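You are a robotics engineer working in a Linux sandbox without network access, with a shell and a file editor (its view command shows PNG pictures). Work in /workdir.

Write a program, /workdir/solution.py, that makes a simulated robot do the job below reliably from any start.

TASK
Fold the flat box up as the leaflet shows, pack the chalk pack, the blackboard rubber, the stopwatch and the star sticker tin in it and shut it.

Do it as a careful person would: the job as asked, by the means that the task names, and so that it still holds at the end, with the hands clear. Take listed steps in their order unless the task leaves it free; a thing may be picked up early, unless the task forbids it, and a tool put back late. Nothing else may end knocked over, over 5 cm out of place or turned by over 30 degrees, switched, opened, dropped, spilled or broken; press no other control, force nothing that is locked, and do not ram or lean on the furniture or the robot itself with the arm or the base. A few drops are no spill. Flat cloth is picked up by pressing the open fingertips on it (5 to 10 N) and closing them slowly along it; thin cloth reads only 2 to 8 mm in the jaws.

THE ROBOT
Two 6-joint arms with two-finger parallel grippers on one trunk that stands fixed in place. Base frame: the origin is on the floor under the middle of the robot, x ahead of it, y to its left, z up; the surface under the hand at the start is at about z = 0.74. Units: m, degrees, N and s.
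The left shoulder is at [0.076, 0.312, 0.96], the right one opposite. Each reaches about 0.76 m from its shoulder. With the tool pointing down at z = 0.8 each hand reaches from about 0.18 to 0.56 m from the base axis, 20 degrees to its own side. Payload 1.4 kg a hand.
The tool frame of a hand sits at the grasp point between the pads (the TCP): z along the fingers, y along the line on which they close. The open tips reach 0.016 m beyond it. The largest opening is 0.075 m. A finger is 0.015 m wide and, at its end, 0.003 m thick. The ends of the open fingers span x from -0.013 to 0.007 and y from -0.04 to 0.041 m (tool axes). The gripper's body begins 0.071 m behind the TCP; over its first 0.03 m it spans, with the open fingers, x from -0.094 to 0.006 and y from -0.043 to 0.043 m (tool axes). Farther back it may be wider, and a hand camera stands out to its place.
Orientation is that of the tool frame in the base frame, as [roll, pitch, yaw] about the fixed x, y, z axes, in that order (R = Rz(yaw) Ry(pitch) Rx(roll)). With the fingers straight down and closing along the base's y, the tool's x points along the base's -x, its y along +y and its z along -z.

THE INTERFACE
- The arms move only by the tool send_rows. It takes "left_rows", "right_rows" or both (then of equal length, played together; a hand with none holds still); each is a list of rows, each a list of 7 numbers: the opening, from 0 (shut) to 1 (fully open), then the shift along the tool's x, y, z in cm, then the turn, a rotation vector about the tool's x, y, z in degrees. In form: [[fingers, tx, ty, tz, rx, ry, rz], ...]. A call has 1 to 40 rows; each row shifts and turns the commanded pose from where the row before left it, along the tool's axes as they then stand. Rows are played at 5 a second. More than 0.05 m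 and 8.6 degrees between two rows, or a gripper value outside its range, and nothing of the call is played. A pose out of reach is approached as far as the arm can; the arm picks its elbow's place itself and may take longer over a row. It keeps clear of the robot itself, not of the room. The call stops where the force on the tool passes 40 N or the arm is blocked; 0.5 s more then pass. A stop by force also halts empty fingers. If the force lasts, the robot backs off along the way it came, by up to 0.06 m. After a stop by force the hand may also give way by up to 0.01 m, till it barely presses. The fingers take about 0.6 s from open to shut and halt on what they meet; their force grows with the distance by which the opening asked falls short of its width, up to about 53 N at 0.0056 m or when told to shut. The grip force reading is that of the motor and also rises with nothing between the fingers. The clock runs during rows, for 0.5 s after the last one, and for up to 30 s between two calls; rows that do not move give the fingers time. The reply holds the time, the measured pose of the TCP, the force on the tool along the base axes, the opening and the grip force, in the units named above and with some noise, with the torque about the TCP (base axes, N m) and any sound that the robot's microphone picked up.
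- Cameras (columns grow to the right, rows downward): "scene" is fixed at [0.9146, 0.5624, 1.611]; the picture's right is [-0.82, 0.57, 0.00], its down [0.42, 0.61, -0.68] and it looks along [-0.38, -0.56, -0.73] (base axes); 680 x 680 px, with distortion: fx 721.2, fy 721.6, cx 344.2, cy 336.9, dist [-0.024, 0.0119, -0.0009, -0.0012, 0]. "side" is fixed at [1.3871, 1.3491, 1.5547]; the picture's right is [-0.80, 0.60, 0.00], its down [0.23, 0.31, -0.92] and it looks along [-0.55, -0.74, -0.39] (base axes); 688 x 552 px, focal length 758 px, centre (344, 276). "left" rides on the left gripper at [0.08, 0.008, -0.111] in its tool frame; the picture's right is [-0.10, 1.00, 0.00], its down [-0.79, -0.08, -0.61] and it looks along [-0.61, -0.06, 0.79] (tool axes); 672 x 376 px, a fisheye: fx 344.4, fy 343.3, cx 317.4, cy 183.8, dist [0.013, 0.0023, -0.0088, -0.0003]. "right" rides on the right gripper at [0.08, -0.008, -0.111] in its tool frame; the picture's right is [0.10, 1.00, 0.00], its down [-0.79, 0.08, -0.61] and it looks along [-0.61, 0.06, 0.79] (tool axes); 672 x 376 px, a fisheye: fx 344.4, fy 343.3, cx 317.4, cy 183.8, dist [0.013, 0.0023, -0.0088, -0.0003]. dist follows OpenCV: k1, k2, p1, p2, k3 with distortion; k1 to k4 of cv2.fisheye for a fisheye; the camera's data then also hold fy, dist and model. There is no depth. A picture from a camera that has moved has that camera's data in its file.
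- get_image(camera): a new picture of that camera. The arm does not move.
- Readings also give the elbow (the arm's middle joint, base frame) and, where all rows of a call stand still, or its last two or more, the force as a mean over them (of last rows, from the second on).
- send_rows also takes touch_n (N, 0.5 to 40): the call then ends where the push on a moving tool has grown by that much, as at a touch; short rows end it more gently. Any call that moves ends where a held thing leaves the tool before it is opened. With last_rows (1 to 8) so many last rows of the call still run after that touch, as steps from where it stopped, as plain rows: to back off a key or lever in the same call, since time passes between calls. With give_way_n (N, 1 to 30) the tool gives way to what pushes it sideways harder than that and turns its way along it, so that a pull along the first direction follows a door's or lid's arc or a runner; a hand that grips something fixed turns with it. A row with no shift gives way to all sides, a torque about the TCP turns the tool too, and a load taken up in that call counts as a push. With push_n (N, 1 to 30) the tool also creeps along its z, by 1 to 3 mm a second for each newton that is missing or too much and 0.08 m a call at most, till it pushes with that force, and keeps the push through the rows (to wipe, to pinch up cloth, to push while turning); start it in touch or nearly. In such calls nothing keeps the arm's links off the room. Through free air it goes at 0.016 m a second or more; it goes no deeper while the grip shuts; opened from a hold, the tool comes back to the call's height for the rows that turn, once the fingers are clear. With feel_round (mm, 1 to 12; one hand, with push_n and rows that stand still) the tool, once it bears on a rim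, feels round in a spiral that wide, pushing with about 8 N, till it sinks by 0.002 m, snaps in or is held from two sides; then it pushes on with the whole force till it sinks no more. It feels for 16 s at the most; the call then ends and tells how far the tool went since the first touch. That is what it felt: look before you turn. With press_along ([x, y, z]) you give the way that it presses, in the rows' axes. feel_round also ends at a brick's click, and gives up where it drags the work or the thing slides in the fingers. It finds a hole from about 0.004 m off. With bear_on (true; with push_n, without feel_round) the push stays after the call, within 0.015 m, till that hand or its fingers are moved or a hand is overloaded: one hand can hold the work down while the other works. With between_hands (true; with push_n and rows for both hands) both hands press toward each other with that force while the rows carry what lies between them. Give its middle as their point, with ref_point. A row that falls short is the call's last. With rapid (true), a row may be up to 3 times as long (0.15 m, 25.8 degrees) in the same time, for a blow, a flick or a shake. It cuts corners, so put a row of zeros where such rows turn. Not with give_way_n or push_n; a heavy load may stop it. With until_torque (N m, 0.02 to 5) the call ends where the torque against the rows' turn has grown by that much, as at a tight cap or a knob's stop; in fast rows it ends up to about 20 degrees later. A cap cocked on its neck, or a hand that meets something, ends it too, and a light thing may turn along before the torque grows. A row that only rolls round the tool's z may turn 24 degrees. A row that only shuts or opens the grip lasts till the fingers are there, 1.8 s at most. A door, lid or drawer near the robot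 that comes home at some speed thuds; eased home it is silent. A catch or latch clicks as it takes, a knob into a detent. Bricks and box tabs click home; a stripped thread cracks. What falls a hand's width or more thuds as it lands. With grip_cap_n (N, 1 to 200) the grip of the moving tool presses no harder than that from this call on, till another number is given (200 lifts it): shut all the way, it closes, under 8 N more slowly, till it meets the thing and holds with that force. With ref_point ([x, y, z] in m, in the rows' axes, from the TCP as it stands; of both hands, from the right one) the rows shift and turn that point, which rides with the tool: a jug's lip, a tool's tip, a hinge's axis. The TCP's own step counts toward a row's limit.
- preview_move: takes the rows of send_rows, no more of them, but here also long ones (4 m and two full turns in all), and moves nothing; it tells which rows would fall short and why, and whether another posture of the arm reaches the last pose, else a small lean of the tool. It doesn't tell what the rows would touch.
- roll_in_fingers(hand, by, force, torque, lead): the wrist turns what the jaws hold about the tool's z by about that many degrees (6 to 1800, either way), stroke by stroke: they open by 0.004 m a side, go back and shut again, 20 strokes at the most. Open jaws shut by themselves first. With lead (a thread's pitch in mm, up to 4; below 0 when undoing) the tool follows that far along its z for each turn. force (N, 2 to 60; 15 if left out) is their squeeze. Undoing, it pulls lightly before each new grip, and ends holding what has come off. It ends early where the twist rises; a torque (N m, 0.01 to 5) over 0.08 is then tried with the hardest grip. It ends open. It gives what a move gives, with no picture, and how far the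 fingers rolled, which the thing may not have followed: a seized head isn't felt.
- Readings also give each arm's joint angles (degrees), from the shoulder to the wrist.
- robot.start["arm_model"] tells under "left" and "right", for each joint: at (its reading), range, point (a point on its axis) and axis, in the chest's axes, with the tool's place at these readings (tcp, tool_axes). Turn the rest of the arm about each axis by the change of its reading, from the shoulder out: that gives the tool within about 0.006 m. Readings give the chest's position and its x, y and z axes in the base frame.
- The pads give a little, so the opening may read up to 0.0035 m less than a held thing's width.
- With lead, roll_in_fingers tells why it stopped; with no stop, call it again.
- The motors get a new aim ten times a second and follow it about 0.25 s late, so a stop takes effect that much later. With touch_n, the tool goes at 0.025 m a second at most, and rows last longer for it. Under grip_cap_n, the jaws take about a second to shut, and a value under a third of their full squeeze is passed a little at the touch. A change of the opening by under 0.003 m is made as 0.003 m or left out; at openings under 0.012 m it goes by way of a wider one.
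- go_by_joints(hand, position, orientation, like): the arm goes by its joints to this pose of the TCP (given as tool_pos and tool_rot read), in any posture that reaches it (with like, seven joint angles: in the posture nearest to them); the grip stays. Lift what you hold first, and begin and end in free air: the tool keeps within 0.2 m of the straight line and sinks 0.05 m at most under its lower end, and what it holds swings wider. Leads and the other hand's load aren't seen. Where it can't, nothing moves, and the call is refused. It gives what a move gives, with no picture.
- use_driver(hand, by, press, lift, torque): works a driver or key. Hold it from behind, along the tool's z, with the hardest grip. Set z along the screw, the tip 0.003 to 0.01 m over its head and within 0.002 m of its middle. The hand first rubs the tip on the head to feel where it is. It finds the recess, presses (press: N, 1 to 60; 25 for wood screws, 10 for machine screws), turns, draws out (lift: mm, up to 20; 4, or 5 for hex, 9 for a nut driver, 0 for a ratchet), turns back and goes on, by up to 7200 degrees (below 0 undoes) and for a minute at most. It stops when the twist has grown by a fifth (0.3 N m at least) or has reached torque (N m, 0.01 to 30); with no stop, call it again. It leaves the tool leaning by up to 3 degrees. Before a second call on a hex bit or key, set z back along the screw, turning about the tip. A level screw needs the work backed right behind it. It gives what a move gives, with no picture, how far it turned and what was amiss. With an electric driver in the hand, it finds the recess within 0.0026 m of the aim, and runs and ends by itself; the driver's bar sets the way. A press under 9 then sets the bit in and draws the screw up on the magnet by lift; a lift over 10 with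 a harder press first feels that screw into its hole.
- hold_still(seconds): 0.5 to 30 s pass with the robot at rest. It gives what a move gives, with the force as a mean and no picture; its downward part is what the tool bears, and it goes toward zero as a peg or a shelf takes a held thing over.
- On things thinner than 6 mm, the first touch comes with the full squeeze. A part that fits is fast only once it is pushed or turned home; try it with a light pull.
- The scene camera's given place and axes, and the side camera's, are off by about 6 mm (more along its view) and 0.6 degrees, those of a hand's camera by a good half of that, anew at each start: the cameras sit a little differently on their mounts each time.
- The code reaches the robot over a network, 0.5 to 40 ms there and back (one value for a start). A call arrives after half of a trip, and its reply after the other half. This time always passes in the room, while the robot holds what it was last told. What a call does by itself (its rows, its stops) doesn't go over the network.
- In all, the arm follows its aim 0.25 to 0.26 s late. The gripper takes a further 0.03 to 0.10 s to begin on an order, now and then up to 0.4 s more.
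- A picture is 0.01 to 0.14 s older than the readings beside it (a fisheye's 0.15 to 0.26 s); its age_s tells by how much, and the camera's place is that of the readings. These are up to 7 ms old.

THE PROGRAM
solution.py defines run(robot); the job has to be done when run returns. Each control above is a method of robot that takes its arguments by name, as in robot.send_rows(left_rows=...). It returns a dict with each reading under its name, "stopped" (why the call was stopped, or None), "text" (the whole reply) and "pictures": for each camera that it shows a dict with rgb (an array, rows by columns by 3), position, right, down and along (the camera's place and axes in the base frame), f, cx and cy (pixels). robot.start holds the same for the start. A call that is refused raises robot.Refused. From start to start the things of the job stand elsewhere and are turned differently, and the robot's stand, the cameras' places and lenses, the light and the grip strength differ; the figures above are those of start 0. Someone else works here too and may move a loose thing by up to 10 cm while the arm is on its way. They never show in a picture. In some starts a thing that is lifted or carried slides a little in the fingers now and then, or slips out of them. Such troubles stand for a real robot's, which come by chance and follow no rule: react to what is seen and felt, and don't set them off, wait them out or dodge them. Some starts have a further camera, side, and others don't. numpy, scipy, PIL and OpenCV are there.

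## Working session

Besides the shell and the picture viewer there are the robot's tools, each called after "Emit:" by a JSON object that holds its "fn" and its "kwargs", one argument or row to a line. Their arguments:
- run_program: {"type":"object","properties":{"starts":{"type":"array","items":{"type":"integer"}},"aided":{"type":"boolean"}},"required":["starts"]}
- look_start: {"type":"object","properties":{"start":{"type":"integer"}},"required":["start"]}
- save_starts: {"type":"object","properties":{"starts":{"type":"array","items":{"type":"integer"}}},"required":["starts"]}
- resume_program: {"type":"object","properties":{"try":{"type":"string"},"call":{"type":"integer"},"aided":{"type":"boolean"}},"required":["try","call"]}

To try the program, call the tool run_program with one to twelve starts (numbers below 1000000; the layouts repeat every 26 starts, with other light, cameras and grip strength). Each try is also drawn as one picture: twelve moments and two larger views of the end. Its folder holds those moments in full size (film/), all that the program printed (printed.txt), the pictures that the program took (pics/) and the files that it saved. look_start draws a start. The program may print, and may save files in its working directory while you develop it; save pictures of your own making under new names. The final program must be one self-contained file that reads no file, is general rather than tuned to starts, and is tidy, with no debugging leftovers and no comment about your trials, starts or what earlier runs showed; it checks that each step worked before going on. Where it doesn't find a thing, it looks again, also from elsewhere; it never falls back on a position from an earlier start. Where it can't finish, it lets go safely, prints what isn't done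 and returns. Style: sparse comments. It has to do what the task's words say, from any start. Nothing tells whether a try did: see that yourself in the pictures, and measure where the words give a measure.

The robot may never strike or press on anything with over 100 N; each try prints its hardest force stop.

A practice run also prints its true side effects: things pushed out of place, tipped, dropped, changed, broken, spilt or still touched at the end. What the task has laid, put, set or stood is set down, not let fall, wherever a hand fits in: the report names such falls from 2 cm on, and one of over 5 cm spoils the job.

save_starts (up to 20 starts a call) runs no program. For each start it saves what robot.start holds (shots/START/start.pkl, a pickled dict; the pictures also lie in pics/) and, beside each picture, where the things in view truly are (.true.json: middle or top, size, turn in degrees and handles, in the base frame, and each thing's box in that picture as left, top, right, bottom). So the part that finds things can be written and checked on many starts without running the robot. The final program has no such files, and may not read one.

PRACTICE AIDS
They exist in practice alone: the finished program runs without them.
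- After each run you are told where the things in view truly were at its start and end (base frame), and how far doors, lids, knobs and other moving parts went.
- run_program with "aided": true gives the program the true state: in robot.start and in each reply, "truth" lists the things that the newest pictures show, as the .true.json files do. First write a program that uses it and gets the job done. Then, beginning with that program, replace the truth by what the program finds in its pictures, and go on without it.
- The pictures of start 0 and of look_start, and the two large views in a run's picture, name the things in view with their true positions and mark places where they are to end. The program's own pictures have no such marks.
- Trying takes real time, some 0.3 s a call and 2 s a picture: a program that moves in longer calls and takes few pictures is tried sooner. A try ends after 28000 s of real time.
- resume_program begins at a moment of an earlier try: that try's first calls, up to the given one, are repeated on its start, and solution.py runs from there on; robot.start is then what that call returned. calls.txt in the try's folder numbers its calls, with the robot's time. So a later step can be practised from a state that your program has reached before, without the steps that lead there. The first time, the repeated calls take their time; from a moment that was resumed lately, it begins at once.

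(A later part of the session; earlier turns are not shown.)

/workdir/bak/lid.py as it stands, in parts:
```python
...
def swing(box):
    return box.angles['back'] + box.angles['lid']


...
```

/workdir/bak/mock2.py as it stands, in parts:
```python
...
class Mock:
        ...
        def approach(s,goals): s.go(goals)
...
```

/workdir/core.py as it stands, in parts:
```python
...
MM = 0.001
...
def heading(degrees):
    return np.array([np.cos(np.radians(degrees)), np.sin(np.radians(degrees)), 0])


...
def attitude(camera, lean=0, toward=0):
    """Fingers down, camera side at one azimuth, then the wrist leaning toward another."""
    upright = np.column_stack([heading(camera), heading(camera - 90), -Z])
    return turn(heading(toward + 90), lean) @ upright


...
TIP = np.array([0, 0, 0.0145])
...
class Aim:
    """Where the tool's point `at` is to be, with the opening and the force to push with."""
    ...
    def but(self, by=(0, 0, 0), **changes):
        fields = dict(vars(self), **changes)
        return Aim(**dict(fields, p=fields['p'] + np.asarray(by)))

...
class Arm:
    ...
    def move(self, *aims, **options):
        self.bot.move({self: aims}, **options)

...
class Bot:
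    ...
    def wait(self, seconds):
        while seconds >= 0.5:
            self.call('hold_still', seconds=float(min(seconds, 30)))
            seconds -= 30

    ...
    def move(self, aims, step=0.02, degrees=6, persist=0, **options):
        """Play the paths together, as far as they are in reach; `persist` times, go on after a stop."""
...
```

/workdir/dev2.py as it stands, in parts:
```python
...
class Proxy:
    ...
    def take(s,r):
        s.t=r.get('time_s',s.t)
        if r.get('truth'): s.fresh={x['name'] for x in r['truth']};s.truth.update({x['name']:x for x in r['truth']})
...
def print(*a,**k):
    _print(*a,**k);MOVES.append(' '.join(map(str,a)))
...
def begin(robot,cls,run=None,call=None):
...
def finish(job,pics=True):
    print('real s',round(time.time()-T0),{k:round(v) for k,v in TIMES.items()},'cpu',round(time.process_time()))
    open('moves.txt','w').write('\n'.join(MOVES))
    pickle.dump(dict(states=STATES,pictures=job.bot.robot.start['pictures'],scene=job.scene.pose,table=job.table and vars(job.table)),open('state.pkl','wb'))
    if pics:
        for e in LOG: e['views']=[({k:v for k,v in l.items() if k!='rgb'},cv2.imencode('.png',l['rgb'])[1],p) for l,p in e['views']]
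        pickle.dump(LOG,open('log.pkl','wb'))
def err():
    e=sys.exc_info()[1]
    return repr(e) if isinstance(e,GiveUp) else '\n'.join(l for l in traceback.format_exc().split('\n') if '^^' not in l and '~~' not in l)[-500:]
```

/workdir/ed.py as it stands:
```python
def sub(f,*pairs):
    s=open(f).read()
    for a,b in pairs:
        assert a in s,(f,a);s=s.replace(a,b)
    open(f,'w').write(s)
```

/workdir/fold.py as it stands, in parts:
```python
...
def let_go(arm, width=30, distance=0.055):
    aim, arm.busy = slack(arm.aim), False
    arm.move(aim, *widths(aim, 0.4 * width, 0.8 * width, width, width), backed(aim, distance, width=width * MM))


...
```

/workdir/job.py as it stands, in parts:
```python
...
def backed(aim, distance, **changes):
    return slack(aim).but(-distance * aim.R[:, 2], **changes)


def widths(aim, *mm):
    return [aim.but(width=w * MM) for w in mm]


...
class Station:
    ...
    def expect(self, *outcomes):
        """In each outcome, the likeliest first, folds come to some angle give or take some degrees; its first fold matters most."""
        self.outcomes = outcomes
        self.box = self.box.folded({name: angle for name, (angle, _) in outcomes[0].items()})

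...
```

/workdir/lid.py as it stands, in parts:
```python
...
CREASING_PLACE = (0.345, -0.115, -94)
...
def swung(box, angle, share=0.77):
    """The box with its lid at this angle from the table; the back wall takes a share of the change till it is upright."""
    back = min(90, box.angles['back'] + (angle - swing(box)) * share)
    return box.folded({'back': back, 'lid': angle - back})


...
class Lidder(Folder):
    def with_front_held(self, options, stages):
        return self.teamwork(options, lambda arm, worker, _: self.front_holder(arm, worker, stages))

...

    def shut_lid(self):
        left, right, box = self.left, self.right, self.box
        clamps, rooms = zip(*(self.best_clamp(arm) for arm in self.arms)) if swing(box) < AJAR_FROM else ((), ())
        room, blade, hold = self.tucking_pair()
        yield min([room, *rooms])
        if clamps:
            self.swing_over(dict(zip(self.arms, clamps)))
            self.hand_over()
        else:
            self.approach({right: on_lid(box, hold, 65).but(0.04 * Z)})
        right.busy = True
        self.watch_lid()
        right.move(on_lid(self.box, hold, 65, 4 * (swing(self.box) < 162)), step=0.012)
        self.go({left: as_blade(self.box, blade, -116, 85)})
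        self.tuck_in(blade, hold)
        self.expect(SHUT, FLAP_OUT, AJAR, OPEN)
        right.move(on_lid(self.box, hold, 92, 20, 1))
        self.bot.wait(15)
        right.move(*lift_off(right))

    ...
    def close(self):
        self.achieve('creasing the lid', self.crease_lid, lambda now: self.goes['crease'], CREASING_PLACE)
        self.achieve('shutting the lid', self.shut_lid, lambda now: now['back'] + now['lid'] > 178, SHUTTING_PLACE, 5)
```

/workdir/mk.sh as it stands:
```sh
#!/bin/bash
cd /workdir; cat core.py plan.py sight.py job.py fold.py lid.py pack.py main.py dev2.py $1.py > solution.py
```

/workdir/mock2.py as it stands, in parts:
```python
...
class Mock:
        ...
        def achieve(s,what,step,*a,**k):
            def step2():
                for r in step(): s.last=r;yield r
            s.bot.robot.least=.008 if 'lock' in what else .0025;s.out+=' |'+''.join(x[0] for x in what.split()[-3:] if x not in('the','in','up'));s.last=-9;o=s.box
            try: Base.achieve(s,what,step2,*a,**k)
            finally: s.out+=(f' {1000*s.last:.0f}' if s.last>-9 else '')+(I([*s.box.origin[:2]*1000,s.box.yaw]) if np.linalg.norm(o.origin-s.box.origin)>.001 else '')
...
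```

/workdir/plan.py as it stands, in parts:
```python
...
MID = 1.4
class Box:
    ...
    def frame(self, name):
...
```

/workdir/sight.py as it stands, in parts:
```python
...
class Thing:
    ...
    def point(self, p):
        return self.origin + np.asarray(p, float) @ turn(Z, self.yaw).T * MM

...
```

```bash
cd /workdir; cat fold.py
```

```text
# ---------------------------------------------------------------- handling the box

FRONT = ('front', 'top', 'inner', 'left front ear', 'right front ear')
SIDES_PLACE, EARS_PLACE, FRONT_PLACE = (0.39, -0.15, -129), (0.385, -0.12, -151), (0.39, -0.135, -143)
SET = 0.59  # share of its sharpest fold that a crease keeps after half a minute


def hand_of(name):
    return -1 if 'left' in name else 1


def swing(box):
    return box.angles['back'] + box.angles['lid']


def rising(degrees, out=X):
    """The way along a flap that has risen so far, and the normal of its inner face."""
    c, s = heading(degrees)[:2]
    return out * c + Z * s, Z * c - out * s


def bear(arm, spot):
    """Touch lightly first, so that the force acts from where the fingertip really is."""
    light = slack(spot).but(force=-5 * Z)
    arm.move(slack(spot).but(0.012 * Z), slack(spot), light, step=0.012)
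    here = arm.tip(spot.at)
    arm.move(light.but(p=here), spot.but(p=here))
    arm.busy = True


def lift_off(arm, height=0.07):
    aim, arm.busy = slack(arm.aim), False
    return [aim, aim.but(0.012 * Z), aim.but(height * Z)]


def take(arm, grip, press=0):
    arm.move(grip, step=0.012, grip_cap_n=200)
    arm.move(*widths(grip, *np.linspace(0.7 * grip.width / MM, 0, 4), 0), grip.but(width=0, force=-press * Z))
    arm.busy = True
    if arm.width < 0.0012:
        raise Again('the fingers are empty')


def let_go(arm, width=30, distance=0.055):
    aim, arm.busy = slack(arm.aim), False
    arm.move(aim, *widths(aim, 0.4 * width, 0.8 * width, width, width), backed(aim, distance, width=width * MM))


class Handler(Station):
    def whims(self, count):
        """Some noise for a choice, so that a step that has failed is tried in another way."""
        return self.chance.normal(0, 0.002 * min(self.goes['setback'], 3), count)

    def holder(self, arm, worker, spots, boxes, force):
        """The best way for a shut hand to press one of the spots while the other arm is at work, and its room."""
        leans = [(0, 0), *product((15, 30, 42), range(0, 360, 45))]
        turns = np.array([attitude(camera, *lean) for camera in range(0, 360, 30) for lean in leans])
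        aims = [Aim(p, R, 0, -force * Z) for p in self.box.point([(*spot, 3) for spot in spots])
                for R in turns[inverse(arm.side, p - turns @ TIP, turns)[1] > 0] if self.table.support(p) > 0.008]
        if not aims:
            return None, -1
        room = margins(arm, [[aim] for aim in aims], self.around, worker)
        order = np.argsort([0.0003 * lean_of(aim) for aim in aims] - np.minimum(room, 0.025))[:400]
        aims = [aims[i] for i in order]
        room = margins(arm, [[aim, slack(aim).but(HOVER)] for aim in aims], boxes + self.around, worker)
        best = np.argmax(np.minimum(room, 0.025) - [0.0003 * lean_of(aim) for aim in aims])
        return aims[best], room[best]

    def teamwork(self, options, find_holder, most=3):
        """From options (arm, path, cost, details), the one that leaves most room with a holding hand beside it."""
        room = np.zeros(len(options))
        for arm in self.arms:
            own = [i for i, option in enumerate(options) if option[0] is arm]
            if own:
                room[own] = np.minimum(margins(arm, [options[i][1] for i in own], self.around), 0.02)
        best, costs = (-np.inf, None), [option[2] for option in options] + self.whims(len(options))
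        for i in np.argsort(costs - room)[:most]:
            (arm, path, _, details), cost = options[i], costs[i]
            if room[i] - cost > best[0]:
                hold, hold_room = find_holder(self.other(arm), Sweep(arm, path), path[-1].p)
                self.note(arm.name, room[i], hold_room, cost)
                best = max(best, (min(room[i], hold_room) - cost, (min(room[i], hold_room), arm, details, hold)), key=lambda b: b[0])
        return best[1]

    def front_grips(self):
        return [self.box.aim((x, -83, 24), attitude(camera, lean, 0), 36)
                for x, camera, lean in product(range(-75, 76, 25), (0, 180), (-45, -35, -20, 0, 20, 35, 45))]

    def front_holder(self, arm, worker, boxes=()):
        grips = self.front_grips()
        room = margins(arm, [[grip, backed(grip, 0.05)] for grip in grips], self.around, worker)
        sweep = Sweep(arm, grips)
        own = np.min([sweep.gap_from(box, skip=FRONT) for box in [self.box, *boxes]], 0)
        room = np.minimum(room, np.where(own < 0.006, own - 0.02, own + 0.01))
        best = np.argmax(np.minimum(room, 0.025) - [1e-4 * lean_of(grip) for grip in grips])
        return grips[best], room[best]

    def clearance(self, box, origins):
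        """Room for the box at each origin: off the tray and the leaflet, clear of the robot, and on the table."""
        R, t = panel_frames(box)
        rim = (np.einsum('nij,nj->ni', R[OWNER], SPOTS * MM) + t[OWNER])[::3] - box.origin + origins[:, None]
        feet = box.point([(x, y, 0) for x in (-90, 110) for y in (-95, 80)]) - box.origin + origins[:, None]
        return np.min([self.tray.distance(rim).min(1) - 0.012 - 0.02 * (self.tray.distance(rim * [1, 1, 0] + TABLE * Z).min(1) == 0),
                       self.table.distance(rim).min(1) - 0.015, rim[..., 0].min(1) - 0.165,
                       self.table.support(feet).min(1)], 0)

    def drawback(self, box, origins, place):
        """What speaks against the box at each origin, reckoned like a lack of room."""
        lack = np.maximum(0.008 - self.clearance(box, origins), 0)
        astray = np.linalg.norm(origins[:, :2] - place[:2], axis=1)
        return 0.002 * ((astray / 0.03) ** 2 + (wrap(box.yaw - place[2]) / 9) ** 2 + (lack / 0.003) ** 2)

    def room_at(self, box, step):
        here, self.box = self.box, box
        room = next(step())
        self.box = here
        return min(room, 0.01) + 2 * min(room, 0)

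    def better_place(self, step, place, snags):
        """Where, near the place that suits the step, the box should go first, if anywhere."""
        origins = table_grid(np.array(place[:2]) - [0.1, 0.16], (21, 27), 0.01).reshape(-1, 3)
        boxes = [self.box.at(origins[0], place[2] + change) for change in range(-30, 31, 3)]
        costs = np.array([self.drawback(box, origins, place) for box in boxes]) + 0.004
        luck = np.argsort(costs.ravel() - 0.005 * self.chance.gumbel(size=costs.size))
        best = self.room_at(self.box, step) - self.drawback(self.box, self.box.origin[None], place)[0] - 0.003 * snags, None
        for k, i in zip(*np.unravel_index([costs.argmin(), *luck[:30]], costs.shape)):
            if 0.01 - costs[k, i] > best[0] + 0.002:
                box = self.box.at(origins[i], boxes[k].yaw)
                best = max(best, (self.room_at(box, step) - costs[k, i], box), key=lambda b: b[0])
        return best[1]

    def drag(self, goal):
        """Slide the flat blank a stretch toward the goal under both hands' fingertips."""
        box = self.box
        share = min(1, 0.1 / np.linalg.norm(goal.origin - box.origin), 15 / max(abs(wrap(goal.yaw - box.yaw)), 1))
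        stages = [between(box, goal, share * t / 0.8) for t in np.linspace(0, 1, 9)]
        options = {arm: [] for arm in self.arms}
        spots = [*product((-70, 0, 70), (-160, -110, -50, 10, 60, 110, 170, 230)), *product((-125, 125), (-110, 0, 110, 230))]
        for arm, spot in product(self.arms, spots):
            points = np.array([stage.point((*spot, 3)) for stage in stages])
            if self.table.support(points).min() > 0.015:
                pull = 3.5 * unit(points[-1] - points[0]) - 10 * Z
                turns = [natural(arm, points[4], lean, twist) for lean, twist in product((0, 15, 30, 42), (-70, 0, 70))]
                paths = [[Aim(p, R, 0, pull) for p in points] for R in turns]
                room = margins(arm, [path[::4] + [slack(path[0]).but(HOVER)] for path in paths], self.around)
                score = np.minimum(room, 0.02) - [0.0003 * lean_of(path[0]) for path in paths] + self.whims(len(paths))
                options[arm] += [(score[i], paths[i], Sweep(arm, paths[i][::8])) for i in np.argsort(-score)[:2] if room[i] > 0]

        def merit(pair):
            (ours, left, sweep), (theirs, right, other) = pair
            middle = (left[0].p + right[0].p) / 2 - box.point((0, 70, 0))
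            spread = min(np.linalg.norm(left[0].p - right[0].p), 0.35) - np.linalg.norm(middle)
            return min(ours, theirs, sweep.gap_to(other).min() - 0.01) + 0.04 * spread

        pair = max(product(*options.values()), key=merit, default=None)
        if not pair:
            raise Again('no room for the arms')
        paths = {arm: path for arm, (_, path, _) in zip(self.arms, pair)}
        self.approach({arm: slack(path[0]).but(HOVER) for arm, path in paths.items()})
        for arm, path in paths.items():
            bear(arm, path[0].but(force=-10 * Z))
        self.box = between(box, goal, share)
        self.bot.move({arm: [aim.but(arm.aim.p - path[0].p) for aim in path] for arm, path in paths.items()}, step=0.008)
        self.bot.move({arm: lift_off(arm) for arm in self.arms})

    def wall_grips(self):
        if self.box.angles['inner'] > 80:
            return self.front_grips()
        grips = []
        for name in ('left side', 'right side'):
            s = hand_of(name)
            for y, flip, lean in product((-25, 0, 25), (-1, 1), (-30, -15, 0, 15, 30)):
                R = turn(Z, lean) @ np.column_stack([s * flip * Y, -flip * Z, -s * X])
                if self.box.angles[name] > 25:
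                    grips.append(self.box.aim((s * 128, y, MID), R, 40, name=name))
        return grips

    def haul(self, arm, goal):
        """Take the box, held by a wall, as far toward the goal as the arm has room."""
        grip = slack(arm.aim)
        stages = [between(self.box, goal, t) for t in np.linspace(0, 1, 9)]
        path = [carried(grip, self.box, stage).but(0.004 * Z) for stage in stages]
        room = margins(arm, [[aim] for aim in path], self.around, Sweep(self.other(arm), [self.other(arm).aim]))
        end = max(np.cumprod(room > min(room[0], 0.003) - 0.003).sum() - 1, 0)
        self.box = stages[end]
        arm.move(*path[:end + 1], path[end].but(-0.004 * Z), path[end].but(-0.004 * Z, force=-6 * Z))

    def carry(self, goal):
        stages = [between(self.box, goal, t) for t in np.linspace(0, 1, 5)]
        grips, best = self.wall_grips(), (-np.inf, None, None)
        skip = FRONT if self.box.angles['inner'] > 80 else family('left side') + family('right side')
        for arm in self.arms:
            room = margins(arm, [[aim] for grip in grips for aim in [backed(grip, 0.05)] + [carried(grip, self.box, stage) for stage in stages]],
                           self.around).reshape(len(grips), -1)
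            room[:, 0] = np.minimum(room[:, 0], Sweep(arm, grips).gap_from(self.box, skip=skip) - 0.004)
            score = np.clip(np.minimum.accumulate(room, 1), -0.005, 0.012).sum(1) - [2e-4 * lean_of(grip) for grip in grips]
            best = max(best, (score.max(), arm, grips[score.argmax()]), key=lambda b: b[0])
        _, arm, grip = best
        self.approach({arm: backed(grip, 0.05), self.other(arm): parking(self.other(arm))[0]})
        take(arm, grip)
        self.haul(arm, goal)
        let_go(arm)

    def free_hands(self):
        """Let go of whatever the hands hold or press, and draw them back."""
        for arm in self.arms:
            arm.relax()
            if arm.aim.p[2] < 0.9 or arm.busy:
                arm.aim = arm.aim.but(p=arm.tip(arm.aim.at))
                with suppress(Again):
                    let_go(arm, max(arm.width / MM + 12, arm.aim.width / MM), 0.045)
                    arm.move(arm.aim.but(Z * np.clip(0.86 - arm.aim.p[2], 0.02, 0.07)))

    def achieve(self, what, step, done, place, tries=4):
        """Repeat a step till the pictures show it done. A step first yields the room that its plan leaves, then acts."""
        moves = snags = self.goes['setback'] = 0
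        while not done(self.box.angles):
            if tries == 0:
                raise GiveUp(what)
            try:
                goal = moves < 7 and swing(self.box) < 120 and self.better_place(step, place, snags)
                if goal:
                    moves, snags = moves + 1, 0
                    (self.carry if self.wall_grips() else self.drag)(goal)
                else:
                    tries -= 1
                    for room in step():
                        if room < -0.008:
                            raise Again('no room for the arms')
                    self.goes['setback'] += 1
            except Again as reason:
                self.note(reason)
                self.goes['setback'] += 1
                snags += 1
                self.free_hands()
            self.look()


# ---------------------------------------------------------------- sides, ears and front wall


class Folder(Handler):
    def lift_blank(self):
        """Pin the left side, get the blank up by its right edge, and so start both side creases."""
        box, push = self.box, 11 + 2 * (self.goes['lift'] % 3)

        def plan(camera, y):
            def outer(p, lean, force=(0, 0, 0), width=75):
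                R = turn(Y, lean) @ attitude(camera)
                return box.aim(p, R, width, force, at=TIP + np.sign(R[0, 1]) * Y * width / 2 * MM)

            def rim(angle, radius=252.3, over=0):
                return np.array([-101.5, y, MID]) + np.array([radius, over]) @ rising(angle)

            def hooked(angle, width=75):
                lean, depth = np.interp(angle, [6, 58], [25, 32]), np.interp(angle, [6, 58], [24, 32])
                return outer(rim(angle, over=-1.5) - depth * rising(90 - lean)[0], lean, width=width)

            butt = [outer((159, y, z), 3.5) for z in (60, 12, 4, 0)]
            butt += [outer((x, y, 0), 3.5, (-push * share, 0, -4)) for x, share in ((158, 0), (156, 0.2), (154, 0.4), (152, 0.7), (151, 1))]
            flick = [outer(rim(a, over=-1.5), 3.5 - min(0.7 * a, 23), np.array([-push, 1.5]) @ rising(a))
                     for a in (2, 6, 12, 19, 26, 33, 38)]
            flick += [outer(rim(38, 268), -17), outer(rim(27, 274), 0)]
            hook = [outer(p, 25) for p in ((175, y, 50), (170, y, 7), (140, y, 5))] + [hooked(a) for a in range(6, 59, 4)]
            hook += [hooked(58, width) for width in (65, 52, 39, 26, 13, 0, 0)]
            lower = []
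            for tilt in np.linspace(58, 0, 13):
                flap = 58 + (58 - tilt) * 0.45
                p = rim(tilt, 203) + 17 * rising(flap)[0]
                lower.append(box.aim(p, turn(Y, 90 - flap) @ attitude(camera)))
            return butt, flick, hook, lower

        options = []
        for camera, y in product((90, -90), (-25, 0, 25, 50)):
            parts = plan(camera, y)
            path = [parts[0][0], parts[0][-1], parts[1][3], parts[1][6], *parts[2][1:16:4], parts[3][0], parts[3][-1]]
            options.append((self.right, path, 5e-5 * abs(y - 25), parts))
        tilted = [box.folded({'left side': a}).resting_on('left side') for a in (30, 60)]

        def in_line(arm, worker, push):
            return self.holder(arm, worker, [(-124, box.local(push)[1] + y) for y in (-10, 5)], tilted, 22)

        room, _, parts, pin = self.teamwork(options, in_line)
        yield room
        butt, flick, hook, lower = parts
        started = box.angles['left side'] > 9
        self.approach({self.left: slack(pin).but(HOVER), self.right: hook[0] if started else butt[0]})
        bear(self.left, pin)
        self.expect({'left side': (27, 16), 'right side': (42, 22)})
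        self.goes['lift'] += 1
        if not started:
            self.right.move(*butt, step=0.012)
            self.right.move(*flick, step=0.045, degrees=8)
        self.right.move(*hook)
        self.right.busy = True
        off = lift_off(self.left)
        self.left.move(*off[:2], off[1].but(box.R @ [-0.05, 0, 0.08]))
        self.right.move(*lower, lower[-1].but(force=-8 * Z))
        self.bot.wait(3)
        let_go(self.right, 36)

    def fold_side(self, name):
        """Push a side over almost flat and hold it there, so that it springs back to upright."""
        box, s, start = self.box, hand_of(name), self.box.angles[name]
        press = 19 + 2 * self.goes[name]

        def plan(camera, y, tilt):
            def at(angle, force=0):
                lean = np.interp(angle, [30, 75, 110], [35, 10, 0])
                along, inward = rising(angle, s * X)
                finger = rising(max(angle, 90 - lean), s * X)
                depth, off = np.interp(angle, [90, 130], [13, 9]), np.interp(angle, [90, 120, 150], [5, 3.5, 2.5])
                p = np.array([s * 101.5, y, MID]) + 49.3 * along - np.array([depth, off]) @ finger
                return box.aim(p, turn(Y, s * lean) @ attitude(camera, tilt, -90), 0, force * inward)
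            return at

        options = []
        for arm, camera, y, tilt in product(self.arms, (90, -90), (-45, 0, 45), (0, 12, 24)):
            at = plan(camera, y, tilt)
            path = [at(start).but(box.R @ X * s * 0.015 + 0.05 * Z), at(start), at(75, 3), at(110, 6), at(150, press)]
            options.append((arm, path, 1e-4 * abs(y) + 4e-4 * tilt, at))
        boxes = [box.folded({name: a}) for a in (start, 80, 120, 150)]

        def in_line(arm, worker, push):
            spots = [(-s * x, box.local(push)[1] + y) for x, y in product((25, 50, 75), (-25, 0, 25))]
            return self.holder(arm, worker, spots, boxes, 22)

        room, arm, at, hold = self.teamwork(options, in_line, 5)
        yield room
        beside = at(start).but(box.R @ X * s * 0.015)
        self.approach({arm: beside.but(0.05 * Z), self.other(arm): slack(hold).but(HOVER)})
        bear(self.other(arm), hold)
        self.expect({name: (start, 35)})
        arm.move(beside, *[at(a, np.interp(a, [start, 135], [0, 7])) for a in np.linspace(start, 135, 12)])
        self.goes[name] += 1
        self.expect({name: (90, 20), **{ear: (-25, 20) for ear in family(name)[1:]}})
        for force in np.linspace(10, press, 4):
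            arm.move(at(150, force))
            self.bot.wait(1)
        self.bot.wait(30)
        beside = at(90).but(box.R @ X * s * 0.012)
        arm.move(*[at(a) for a in np.linspace(150, 90, 7)], beside, beside.but(0.05 * Z))
        self.other(arm).move(*lift_off(self.other(arm)))

    def fold_ear(self, name, top):
        """Take an ear by its faces from above and roll the wrist."""
        s, way, now = hand_of(name), 1 if 'back' in name else -1, self.box.angles[name]
        box = self.box.folded({PANELS[name][0]: 92})

        def plan(flip, slant):
            R = turn(Z, s * way * slant) @ np.column_stack([flip * way * Y, np.cross(-s * X, flip * way * Y), -s * X])
            p = (s * 133, way * (126 if flip > 0 else 113 - 0.4 * min(slant, 0)), MID)
            return lambda angle, width=0: box.folded({name: angle}).aim(p, R, width, name=name)

        options = []
        grips = [(1, 0), (1, 14), (1, 24), (-1, 0), (-1, 14), (-1, -14)]
        for arm, (flip, slant), ahead, end in product(self.arms, grips, (0, 15, 30), (top, 110)):
            at, start = plan(flip, slant), now + ahead
            if start < end - 30 and (end == top or now < 45):
                path = [at(start, 68).but(0.04 * Z)] + [at(a) for a in np.linspace(start, end, 5)]
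                options.append((arm, path, 2e-4 * (ahead + abs(slant)) + 4e-4 * (top - end), (at, start, end)))
        spots = list(product((-65, 0, 65), (-165, -115, -45, 45, 112, 170, 240)))
        boxes = [box.folded({name: a}) for a in (0, 45, 90, 135)]
        room, arm, (at, start, end), hold = self.teamwork(options, lambda arm, worker, _: self.holder(arm, worker, spots, boxes, 11))
        yield room
        self.approach({arm: at(start, 68).but(0.04 * Z), self.other(arm): slack(hold).but(HOVER)})
        bear(self.other(arm), hold)
        self.expect({name: (now, 30)})
        take(arm, at(start, 68))
        self.expect({name: (SET * end, 60)})
        arm.move(*[at(a) for a in np.linspace(start, end, 15)])
        self.bot.wait(25 * (end == top))
        arm.move(*[at(a) for a in np.linspace(end, SET * end, 9)])
        let_go(arm)
        self.other(arm).move(*lift_off(self.other(arm)))

    def start_front(self, tilt=52):
        """Pin the front wall and tip the box toward it by its right side, so that a finger gets under the wall later."""
        box, options = self.box, []
        for camera, lean, y in product((-90, 90), (0, 15, 25), (0, 20)):
            grip = box.aim((101.5, y, 26), attitude(camera, lean, 90), 40)
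            path = [about(grip.but(width=0), box.point((0, -86.5, MID)), box.R @ X, a) for a in np.linspace(0, tilt, 11)]
            options.append((self.right, [grip.but(HOVER)] + path[::2], 2e-4 * (25 - lean), (grip, path)))
        spots = [(x, -116) for x in (-50, -20, 10)]
        boxes = [box.folded({'front': a}).resting_on('front') for a in (0, tilt)]
        room, _, (grip, path), pin = self.teamwork(options, lambda arm, worker, _: self.holder(arm, worker, spots, boxes, 20))
        yield room
        self.approach({self.right: grip.but(HOVER), self.left: slack(pin).but(HOVER)})
        bear(self.left, pin)
        take(self.right, grip)
        self.expect({'front': (22, 12)})
        self.right.move(*path)
        self.bot.wait(3)
        self.right.move(*path[:3:-1])
        off = lift_off(self.left, 0.02)
        self.left.move(*off, off[-1].but(box.R @ [0, -0.04, 0.05]))
        self.right.move(*path[3::-1])
        let_go(self.right)

    def fold_front(self):
        """Raise the front wall, roll it over the ears between the open fingers, and pinch its tabs into their slots."""
        box, start = self.box, self.box.angles['front']

        def plan(camera, first_x, first_tilt):
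            def finger(which, y, z, lean, width, force=(0, 0), x=-40, tilt=0):
                R = turn(X, lean) @ attitude(camera, tilt, 180)
                return box.aim((x, y, z), R, width, (0, *force), at=TIP + which * np.sign(R[1, 1]) * Y * width / 2 * MM)

            def raising(angle):
                lean = np.interp(angle, [50, 90], [28, 20])
                along, inward = rising(angle, -Y)
                p = [0, -86.5, MID] + 104 * along - np.array([16, 4]) @ rising(max(angle, 90 - lean), -Y)
                x, tilt = np.interp(angle, [45, 90], [first_x, -40]), np.interp(angle, [45, 90], [first_tilt, 0])
                return finger(1, *p[1:], lean, np.interp(angle, [30, 70], [0, 62]), 3 * inward[1:], x, tilt)

            def rolling(angle):
                (c, s), (half_c, half_s) = heading(angle)[:2], heading(angle / 2)[:2]
                y, z = -86.5 + 6.8 * half_s + 36 * s - 4 * c, 50.6 + 6.8 * half_c + 36 * c + 2 * s
                lean, force = np.interp(angle, [90, 140, 180], [20, 6, 0]), np.interp(angle, [0, 30, 100, 180], [4, 7, 7, 0])
                width = (y + 89) / heading(lean)[0] + np.interp(angle, [60, 100], [25, 0]) if angle > 60 else 62
                return finger(1, y, z, lean, min(width, 62), (force * max(c, 0), -force * s))

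            up = [raising(a) for a in range(15, 91, 5) if a > min(start, 80) - 5]
            down = [slack(up[0]).but(box.R @ [0, -0.025, z]) for z in (0.05, 0)]
            low = [finger(1, -62, 20, 0, 30)] + [finger(1, -60, z, 0, 32) for z in (12, 6)]
            return down, up, [rolling(a) for a in range(10, 151, 10)], low, lambda width, push=3: finger(-1, max(-88.5, -83.5 - width / 2), 6, 0, width, (0, -push))

        options = []
        for camera, x, tilt in product((0, 180), (-40, -60), (0, 15)):
            down, up, over, low, pinch = parts = plan(camera, x, tilt)
            options.append((self.left, down + [up[0], up[len(up) // 2], up[-1]] + over[::4] + low[-1:], 3e-4 * tilt, parts))
        spots = list(product((-30, 0, 30, 65), (0, 25, 50)))
        room, arm, parts, hold = self.teamwork(options, lambda arm, worker, _: self.holder(arm, worker, spots, [box], 20))
        yield room
        down, up, over, low, pinch = parts
        self.approach({arm: down[0], self.right: slack(hold).but(HOVER)})
        bear(self.right, hold)
        arm.move(*down)
        self.expect({'front': (50, 25), 'inner': (35, 20)})
        arm.follow(*up, stride=3, degrees=8, persist=2)
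        arm.follow(*over, degrees=8, persist=2)
        arm.relax()
        arm.move(*low, step=0.005, persist=2)
        for width in (21, 18, 18, 18):
            if box.local(arm.tip())[2] > 9:
                arm.move(*[pinch(width)] * 3, *[pinch(width + 11, 7)] * 4, persist=3)
        arm.move(*[pinch(width) for width in (21, 21, 16, 16, 12, 12)], persist=3)
        self.seat_tabs(pinch)
        arm.aim = Aim(arm.tip(), arm.aim.R)
        let_go(arm, 30, 0.08)
        self.right.move(*lift_off(self.right, 0.04 if self.right.aim.p[2] > TABLE + 0.03 else 0.08))

    def seat_tabs(self, pinch):
        """Pinch the double wall flat; if its tabs don't click in, press on its top and loosen the pinch."""
        left, right, clicks = self.left, self.right, self.bot.clicks
        self.expect({'front': (90, 25), **dict.fromkeys(FRONT[1:] + ('left side', 'right side'), (90, 0))})
        left.busy = True
        for force in (0, 18, 24, 29, 33):
            for _ in range(4):
                left.move(*[pinch(0)] * 5, persist=3)
                if left.width < 0.0105:
                    break
                left.move(*[pinch(left.width / MM + 5, 6)] * 3, persist=3)
            if force == 18:
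                bear(right, self.over_front_wall().but(force=-force * Z))
            if force:
                right.move(right.aim.but(force=-force * Z), persist=2)
            if self.bot.clicks < clicks + 2:
                left.move(*[pinch(12.5)] * 5, persist=3)
            if self.bot.clicks >= clicks + 2:
                break

    def over_front_wall(self):
        """Take the right hand's fingertips to where they lie across the top of the wall that the left hand pinches."""
        left, right = self.left, self.right
        right.move(*lift_off(right, 0.085))
        self.box = self.box.at(self.box.point((0, self.box.local(left.tip())[1] + 84.5, 0)), self.box.yaw)
        choices = list(product((50, 65, 80), (90, 270), (0, 15, -15, 30, -30, 45, -45), (0, 12, 24)))
        tops = [self.box.aim((x, -83, 53), attitude(camera + skew, lean, 0)) for x, camera, skew, lean in choices]
        room = margins(right, [[top, top.but(0.03 * Z)] for top in tops], [], Sweep(left, [left.aim]))
        top = tops[np.argmax(np.minimum(room, 0.01) - [1e-4 * abs(skew) + 2e-4 * lean for _, _, skew, lean in choices])]
        self.go({right: top.but(0.03 * Z)})
        return top

    def walls(self):
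        self.achieve('lifting the blank', self.lift_blank, lambda now: now['left side'] > 18 and now['right side'] > 25,
                     SIDES_PLACE, 6)
        for name in ('right side', 'left side'):
            self.achieve(f'folding up the {name}', lambda: self.fold_side(name), lambda now: now[name] > 86.5, SIDES_PLACE)
        for end, top, enough in (('front', 140, 74), ('back', 153, 85)):
            for name in (f'right {end} ear', f'left {end} ear'):
                self.achieve(f'folding in the {name}', lambda: self.fold_ear(name, top), lambda now: now[name] > enough,
                             EARS_PLACE, 6)
        self.achieve('starting the front wall', self.start_front, lambda now: now['front'] > 15, FRONT_PLACE)
        self.achieve('locking the front wall', self.fold_front, lambda now: now['front'] > 82 and now['inner'] > 75,
                     FRONT_PLACE, 3)
```

```bash
cd /workdir && cp lid.py bak/lid_077.py && cat dev2.py | head -80 && cat > /tmp/e.py <<'EOF'
from ed import sub
sub('lid.py',("    def shut_lid(self):\n",'''    def crease_tuck(self):
        """Push the flap down between the open fingers and pinch it flat on the lid, so that it will pass the front wall."""
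        box, start, now = self.box, swing(self.box), self.box.angles['tuck']

        def plan(camera, x, lean):
            R = box.R @ attitude(camera, lean, -90)

            def at(angle, tuck, force=0, radius=27, behind=25):
                stage = swung(box, angle)
                _, along, inward = stage.frame('lid')[0].T
                c, s = heading(tuck)[:2] * radius * MM
                width = s + behind * MM
                tip = stage.point((x, 300, MID), 'lid') + c * along + s * inward
                return Aim(tip, R, width, -force * along, TIP + np.sign(inward @ R[:, 1]) * Y * width / 2)

            top = 90 + lean
            path = [at(start, now).but(0.04 * Z), at(start, now).but(0.006 * Z), at(start, now, 3), at((start + top) / 2, now + 4, 6),
                    at(top, max(now + 8, 92), 9), at(top, 112, 10, 28, 10), at(top, 130, 9, 31, 7), at(top, 148, 6, 37, 4)]
            pinch = at(top, 180, 0, 42, 0)
            return path, pinch, [pinch.but(p=at(angle, 180, 0, depth).p, width=0.07, at=TIP - np.sign(path[-1].at[1]) * Y * 0.03)
                                 for angle, depth in ((top, 42), (top - 12, 25), (start, 5), (start, -35))]

        options = []
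        for camera, x, lean in product((0, 180), (0, 30, 60), (0, 10, 20)):
            path, _, away = parts = plan(camera, x, lean)
            options.append((self.right, path[::2] + away, 2e-4 * lean, parts))
        room, arm, (path, pinch, away), hold = self.with_front_held(options, [swung(box, 110)])
        yield room
        self.approach({arm: path[0], self.left: backed(hold, 0.05)})
        take(self.left, hold, 6)
        self.expect({'tuck': (95, 30), 'back': (46, 12), 'lid': (20, 10)})
        for aim in path[1:]:
            arm.move(aim, step=0.008)
        arm.move(*widths(pinch, 14, 7, 0, 0, 0), grip_cap_n=200)
        self.bot.wait(10)
        arm.move(*widths(pinch, 20, 40, 60), *away)
        let_go(self.left)

    def shut_lid(self):
'''),
("        self.achieve('shutting the lid',", "        self.achieve('creasing the flap', self.crease_tuck, lambda now: now['tuck'] > 96, CREASING_PLACE)\n        self.achieve('shutting the lid',"))
EOF
python /tmp/e.py; cat mock2.py | head -70
```

```text
import pickle,os,sys,time,traceback
SHORT={'left side':'Ls','right side':'Rs','left front ear':'LF','right front ear':'RF','left back ear':'LB','right back ear':'RB','front':'F','inner':'I','back':'B','lid':'lid','tuck':'tk','left wing':'Lw','right wing':'Rw'}
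LONG={'front':'front wall','top':'wall top','inner':'inner wall','back':'back wall','tuck':'lid flap','left wing':'left lid wing','right wing':'right lid wing'}
I=lambda v:'('+','.join('%d'%round(x) for x in v)+')'
class Proxy:
    def __init__(s,robot): s.robot,s.start,s.Refused,s.n,s.truth,s.fresh,s.t=robot,robot.start,robot.Refused,0,{},set(),0;s.take(robot.start)
    def take(s,r):
        s.t=r.get('time_s',s.t)
        if r.get('truth'): s.fresh={x['name'] for x in r['truth']};s.truth.update({x['name']:x for x in r['truth']})
    def __getattr__(s,k):
        def f(**kw):
            s.n+=1;t0=time.time();r=getattr(s.robot,k)(**kw);TIMES[k]+=time.time()-t0;s.take(r)
            for c,p in r.get('pictures',{}).items(): p['n']=s.n
            if k in('send_rows','hold_still') and JOB[0] and JOB[0].table and kw.get('seconds',9)>2: say('  .',arms=[a for a in JOB[0].arms if a.name+'_rows' in kw or a.busy],reply=r)
            return r
        return f
TIMES=Counter();T0=time.time();JOB=[None];VERBOSE=False;LOG=[];STATES={};SEEN=set()
def true_box(P):
    t=P.truth;fb=t['flat box'];yaw=fb['yaw']
    if {'flat box back wall','flat box front wall'}<=P.fresh:
        d=np.array(t['flat box back wall']['pivot'])-t['flat box front wall']['pivot'];yaw=np.degrees(np.arctan2(d[1],d[0]))-90
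    a={k:t['flat box '+LONG.get(k,k)]['now'] for k in NAMES if 'flat box '+LONG.get(k,k) in t};a['inner']=a['top']=(a.get('inner',0)+a.get('top',0))/2
    return Box([*fb['centre'][:2],.74],yaw).folded(a)
def say(tag,arms=(),reply=None,show=None):
    job=JOB[0];P=job.bot.robot;b=job.box;out=f'{tag} #{P.n} t{P.t:.0f}'
    if 'flat box' in P.truth:
        T=true_box(P);out+=f" d{I(b.local(T.origin)[:2])}{wrap(T.yaw-b.yaw):+.0f}"+(f" tilt{P.truth['flat box']['tilt']}" if P.truth['flat box']['tilt']>1 else '')
        for k in SHORT:
            fresh='flat box '+LONG.get(k,k) in P.fresh
            if reply is not None:
                if fresh and abs(T.angles[k]-b.angles[k])>3: out+=f' {SHORT[k]}={T.angles[k]:.0f}'
            elif k in(show or()) or fresh and abs(T.angles[k]-b.angles[k])>3.5: out+=f" {SHORT[k]}={b.angles[k]:.0f}/{T.angles[k]:.0f}{'' if fresh else '?'}"
    else: out+=' '+I([*b.origin[:2]*1000,b.yaw])+''.join(f' {SHORT[k]}={b.angles[k]:.0f}' for k in show or())
    if reply is not None:
        old=job.bot.reply;job.bot.reply=reply
        if ' I=' in out or ' F=' in out: out+=' T%.0f'%P.truth.get('flat box wall top',{}).get('now',-1)
        for h in arms: out+=f" |{h.name[0]} {I(b.local(h.tip(h.aim.at)))} F{I(b.R.T@h.read('ft_force'))} w{1000*h.width:.0f}"
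        job.bot.reply=old
        out+=''.join(' '+l[:60] for l in reply['text'].split('\n') if 'click' in l or 'thud' in l or 'stopped' in l)
    if reply is not None: out=re.sub(r' (LF|RF|Ls|Rs)=(8[7-9]|9[0-5])| t\d+','',out).replace('stopped in row','STOP')
    if reply is None or VERBOSE: print(out)
    else: MOVES.append(out)
MOVES=[];_print=print
def print(*a,**k):
    _print(*a,**k);MOVES.append(' '.join(map(str,a)))
def snapshot(job):
    d={k:v for k,v in vars(job).items() if k not in('bot','arms','left','right','lenses','scene','table')}
    d['tray']=job.tray and(job.tray.origin,job.tray.yaw)
    return pickle.dumps(plain(dict(job=d,arms=[{k:v for k,v in vars(a).items() if k!='bot'} for a in job.arms],n=job.bot.robot.n)))
def plain(x):
    if isinstance(x,Box): return ('Box',x.origin,x.yaw,x.angles)
    if isinstance(x,Aim): return ('Aim',vars(x))
    if isinstance(x,Thing): return ('Thing',[k for k,v in THINGS().items() if v.colour is x.colour][0],x.origin,x.yaw)
    if isinstance(x,dict): return {k:plain(v) for k,v in x.items()}
    if isinstance(x,list): return [plain(v) for v in x]
    return x
THINGS=lambda:{'tray':TRAY,**globals().get('ITEMS',{})}
def rich(x):
    if isinstance(x,tuple) and x and isinstance(x[0],str):
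        return Box(*x[1:]) if x[0]=='Box' else Aim(**x[1]) if x[0]=='Aim' else THINGS()[x[1]].at(*x[2:]) if x[0]=='Thing' else x
    if isinstance(x,dict): return {k:rich(v) for k,v in x.items()}
    if isinstance(x,list): return [rich(v) for v in x]
    return x
LASTROWS=[0]
def instrument(cls):
    rows=Bot.rows
    def rows2(s,p): LASTROWS[0]=rows(s,p);return LASTROWS[0]
    Bot.rows=rows2
    look,survey,achieve,trk=cls.look,cls.survey,cls.achieve,track
    def track2(views,box,doubts):
        r=trk(views,box,doubts);track2.last=f'v{len(views)} s{r[1]:.2f}'
        P=JOB[0].bot.robot
        LOG.append(dict(n=P.n,views=[(v.lens,v.pose) for v in views],prior=plain(box),doubts=dict(doubts),truth='flat box' in P.truth and plain(true_box(P)),fresh=set(P.fresh)));return r
    globals()['track']=track2
    def look2(s,*a,**k):
        d=s.outcomes[0];r=look(s,*a,**k);say('  look '+track2.last,show=d);STATES[s.bot.robot.n]=snapshot(s);return r
    def survey2(s):
        survey(s);say('survey '+I([*s.box.origin[:2]*1000,s.box.yaw]));STATES[s.bot.robot.n]=snapshot(s)
    def achieve2(s,what,*a,**k):
"""kinematic dry run over layouts: mock2.py 'method names' starts..."""
import sys,os,time,pickle,traceback
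from tl import load,truth
from multiprocessing import Pool
src=''.join(open(f'/workdir/{f}.py').read() for f in('core','plan','sight','job','fold','lid','pack') if os.path.exists(f'/workdir/{f}.py'));exec(src)
I=lambda v:'('+','.join('%d'%round(x) for x in v)+')'
def track(v,box,d): return box,1,{}
def rpy(a): return Rotation.from_euler('xyz',a,degrees=True).as_matrix()
class Mock:
    class Refused(Exception): pass
    least=.0025
    def __init__(s,n):
        s.start=load(n);s.st={h:[np.array(s.start[h+'_tool_pos']),rpy(s.start[h+'_tool_rot']),1] for h in('left','right')};s.t=0;s.n=0
    def reply(s):
        r=dict(s.start);s.n+=1
        for h,(p,R,g) in s.st.items():
            r[h+'_tool_pos']=p.tolist();r[h+'_tool_rot']=Rotation.from_matrix(R).as_euler('xyz',degrees=True).tolist();r[h+'_grip_width']=max(g*.075,s.least)
        return r
    def play(s,kw,real):
        for h in s.st:
            p,R,g=s.st[h]
            for i,row in enumerate(kw.get(h+'_rows',[])):
                row=np.array(row);assert np.linalg.norm(row[1:4])<=5 and np.linalg.norm(row[4:])<=8.6,row
                p=p+R@row[1:4]/100;R=R@spin(np.radians(row[4:]));g=row[0]
                q,m=inverse(1 if h=='left' else -1,p,R)
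                if not real and (m<-19 or np.minimum(q-LOW,HIGH-q).min()<-.035): return f'{h} hand would fall short: row {i+1} {np.degrees(q).round()}'
            if real: s.st[h]=[p,R,g]
        return ''
    def send_rows(s,**kw): s.play(kw,True);return s.reply()
    def hold_still(s,seconds): return s.reply()
    def preview_move(s,**kw): s.n+=1;return dict(text=s.play(kw,False),stopped=None)
def layout(n):
    f=f'/workdir/v/lay{n}.pkl'
    if not os.path.exists(f):
        v=View(load(n)['pictures']['scene']);fb=truth(n)['flat box'];box=Box([*fb['centre'][:2],.74],fb['yaw']);b=search(v,box,.05,range(-4,5))[1]
        Q=turn(Z,box.yaw-b.yaw);v.pose=box.origin+Q@(v.pose[0]-b.origin),Q@v.pose[1];resect(v,box,SCENE_DOUBT,(8,5,3));vs=[v]
        P=load(n)['pictures'];vs+=[View(P['side'])] if n in(4,6,8,11,13,22,25) else []
        tr=TRAY.at((.5,.1,.74),0).found(vs,.55)[0];tb=Table(vs,box,tr)
        pickle.dump((box.origin,box.yaw,tr.origin,tr.yaw,vars(tb)),open(f,'wb'))
    o,y,tf,ty,tv=pickle.load(open(f,'rb'));tb=Table.__new__(Table);vars(tb).update(tv);return Box(o,y),TRAY.at(tf,ty),tb
def make(n):
    Base=globals().get('Packer') or globals().get('Lidder') or Folder
    class J(Base):
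        out='';evals=0
        def look(s,doubts=(),**k):
            pass
        def watch_lid(s): s.expect(AJAR);return -90,87
        def tucking_pair(s):
            r=Base.tucking_pair(s);s.pair=r;return r
        def glance(s): return []
        def confirm(s,*a): pass
        def carry_low(s,*a):
            go=s.go;s.go=lambda *b:(setattr(s,'out',s.out+'HIGH'),go(*b));Base.carry_low(s,*a);del s.go
        def take_stock(s,w):
            s.stand_aside(s.tray.outline());s.loose={k:riding(t,s.tray0,s.tray) for k,t in s.items.items() if k not in s.packed}
        def spot(s,name,*a): return s.loose[name]
        def scene_view(s): pass
        def hand_view(s,a): pass
        def holds(s,*a): return True
        def set_down(s,*a): Base.set_down(s,*a);return 50
        def note(s,*w):
            if w[0] in('tray','guide') or w[0] in ITEMS: s.out+=' '+w[0][0]+I(1000*np.array(w[1:]))
            if len(w)==1 and 'nearly' not in str(w[0]): s.out+=f' !{str(w[0])[:50]}'
        def room_at(s,*a): s.evals+=1;return Base.room_at(s,*a)
        def carry(s,g): s.out+='c';Base.carry(s,g)
        def drag(s,g): s.out+='d';Base.drag(s,g)
        def achieve(s,what,step,*a,**k):
            def step2():
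                for r in step(): s.last=r;yield r
            s.bot.robot.least=.008 if 'lock' in what else .0025;s.out+=' |'+''.join(x[0] for x in what.split()[-3:] if x not in('the','in','up'));s.last=-9;o=s.box
```

```bash
cd /workdir && cat > /tmp/e.py <<'EOF'
from ed import sub
sub('lid.py',("((top, 42), (top - 12, 25), (start, 5), (start, -35))","((top - 10, 35), (start + 5, 10), (start, -35))"))
EOF
python /tmp/e.py
cat > x5.py <<'EOF'
def run(robot):
    global VERBOSE
    job=begin(robot,Packer,'074_start14',949);VERBOSE=True
    try:
        job.achieve('creasing the flap', job.crease_tuck, lambda now: now['tuck'] > 96, CREASING_PLACE, 2)
    except Exception: print(err())
    finally: finish(job)
EOF
./mk.sh x5; sed -n 70,100p mock2.py; sed -n 80,120p dev2.py; export OMP_NUM_THREADS=1 OPENBLAS_NUM_THREADS=1; python mock2.py "state(j,'074_start14',949);j.achieve('creasing the flap', j.crease_tuck, lambda now: now['tuck'] > 90, CREASING_PLACE, 2)" 14
```

```text
            s.bot.robot.least=.008 if 'lock' in what else .0025;s.out+=' |'+''.join(x[0] for x in what.split()[-3:] if x not in('the','in','up'));s.last=-9;o=s.box
            try: Base.achieve(s,what,step2,*a,**k)
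            finally: s.out+=(f' {1000*s.last:.0f}' if s.last>-9 else '')+(I([*s.box.origin[:2]*1000,s.box.yaw]) if np.linalg.norm(o.origin-s.box.origin)>.001 else '')
    j=J(Mock(n));j.box,j.tray,j.table=layout(n);j.go({a:parking(a)[1] for a in j.arms});Thing.found=lambda s,*a:(s,1);T={}
    for c in('side','left','right','scene'):
        with suppress(Exception): T.update(truth(n,c))
    j.tray0=j.tray;j.items={k:t.at([*T[k]['centre'][:2],.744],T[k]['yaw']+90*(k=='stopwatch')) for k,t in ITEMS.items()};return j
WALLS={**dict.fromkeys(FRONT+('left side','right side','left back ear','right back ear'),90)}
def walled(j): j.box=Box([.383,-.155,.74],-132).folded(WALLS)
def lidded(j): j.box=Box([.35,-.1,.74],-84).folded({**WALLS,'back':41,'lid':13,'left wing':72,'right wing':76,'tuck':72})
def rich(x):
    if isinstance(x,tuple) and x and isinstance(x[0],str):
        return Box(*x[1:]) if x[0]=='Box' else Aim(**x[1]) if x[0]=='Aim' else {'tray':TRAY,**ITEMS}[x[1]].at(*x[2:]) if x[0]=='Thing' else x
    if isinstance(x,dict): return {k:rich(v) for k,v in x.items()}
    if isinstance(x,list): return [rich(v) for v in x]
    return x
def state(j,run,call):
    d=pickle.load(open(f'/workdir/runs/{run}/state.pkl','rb'));st=rich(pickle.loads(d['states'][call]));vars(j).update(st['job']);j.tray=TRAY.at(*st['job']['tray']);vars(j.table).update(d['table'])
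    for a,v in zip(j.arms,st['arms']): vars(a).update(v);j.bot.robot.st[a.name]=[*a.command,a.aim.width/.075]
    j.bot.reply=j.bot.robot.reply()
def one(n):
    t0=time.time();j=make(n)
    try: exec(sys.argv[1],dict(globals(),j=j,n=n))
    except (GiveUp,Again) as e: j.out+=f' GIVEUP {e}'
    except Exception: j.out+=traceback.format_exc()[-400:]
    return f'{n}:{j.out} [{j.bot.robot.n}c {j.evals}e {time.time()-t0:.0f}s]'
if __name__=='__main__':
    with Pool(2) as p:
        for r in p.imap(one,[int(a) for a in sys.argv[2:]] or range(26)): print(r,flush=True)
    def achieve2(s,what,*a,**k):
        if not a[1](s.box.angles): print(what,'at',I([*s.box.origin[:2]*1000,s.box.yaw]))
        return achieve(s,what,*a,**k)
    cls.look,cls.survey,cls.achieve=look2,survey2,achieve2
    def note(s,*w):
        if isinstance(w[0],Short):
            k=min(int(n) for n in re.findall(r'fall short\D*(\d+)',str(w[0])))-1;row=LASTROWS[0][min(k,len(LASTROWS[0])-1)]
            w=(re.sub(r'would fall short|the arm would|; short.*','',str(w[0])),[(I(np.degrees(v[1]['q'])),round(1000*Sweep(a,[v[1]['aim']]).room[0]),round(1000*Sweep(a,[v[1]['aim']]).gap_to(Sweep(s.other(a),[s.other(a).aim]))[0])) for a,v in row.items()],[I(np.degrees(a.q)) for a in s.arms])
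        if 0: w=(re.sub(r'row \d+.*?\(|; no clear.*|; another.*','',str(w[0])),'gap',float(Sweep(s.left,[s.left.aim]).gap_to(Sweep(s.right,[s.right.aim]))[0]),'room',[round(1000*Sweep(a,[a.aim]).room[0]) for a in s.arms],[I(np.degrees(a.q)) for a in s.arms])
        if w[0] in globals().get('ITEMS',()) and len(w)==2: return MOVES.append('    %s %.2f'%w)
        if w[0] in('left','right'): return MOVES.append('    '+' '.join(str(round(1000*x) if isinstance(x,(float,np.floating)) else x) for x in w))
        note0(s,*w)
    cls.note=note
    note0=lambda s,*w:print('   ',*[round(1000*x) if isinstance(x,(float,np.floating)) else str(x)[:200] for x in w])
def begin(robot,cls,run=None,call=None):
    instrument(cls);P=Proxy(robot)
    if run:
        import glob;d=pickle.load(open(glob.glob(f'/workdir/runs/{run}*/state.pkl')[0],'rb'));st=rich(pickle.loads(d['states'][call]));STATES.update({k:v for k,v in d['states'].items() if k<=call})
        P.n=call;first=robot.start if 'left_tool_pos' in robot.start else P.hold_still(seconds=.5)
        P.start=dict(first,pictures=d['pictures']);job=cls(P);vars(job).update(st['job']);job.outcomes=[{}];job.tray=TRAY.at(*st['job']['tray']);job.scene.pose=d['scene']
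        job.table=Table.__new__(Table);vars(job.table).update(d['table'])
        for a,v in zip(job.arms,st['arms']): vars(a).update(v)
    else: job=cls(P)
    JOB[0]=job;return job
def finish(job,pics=True):
    print('real s',round(time.time()-T0),{k:round(v) for k,v in TIMES.items()},'cpu',round(time.process_time()))
    open('moves.txt','w').write('\n'.join(MOVES))
    pickle.dump(dict(states=STATES,pictures=job.bot.robot.start['pictures'],scene=job.scene.pose,table=job.table and vars(job.table)),open('state.pkl','wb'))
    if pics:
        for e in LOG: e['views']=[({k:v for k,v in l.items() if k!='rgb'},cv2.imencode('.png',l['rgb'])[1],p) for l,p in e['views']]
        pickle.dump(LOG,open('log.pkl','wb'))
def err():
    e=sys.exc_info()[1]
    return repr(e) if isinstance(e,GiveUp) else '\n'.join(l for l in traceback.format_exc().split('\n') if '^^' not in l and '~~' not in l)[-500:]
14: |cf 20 [34c 1e 1s]
```

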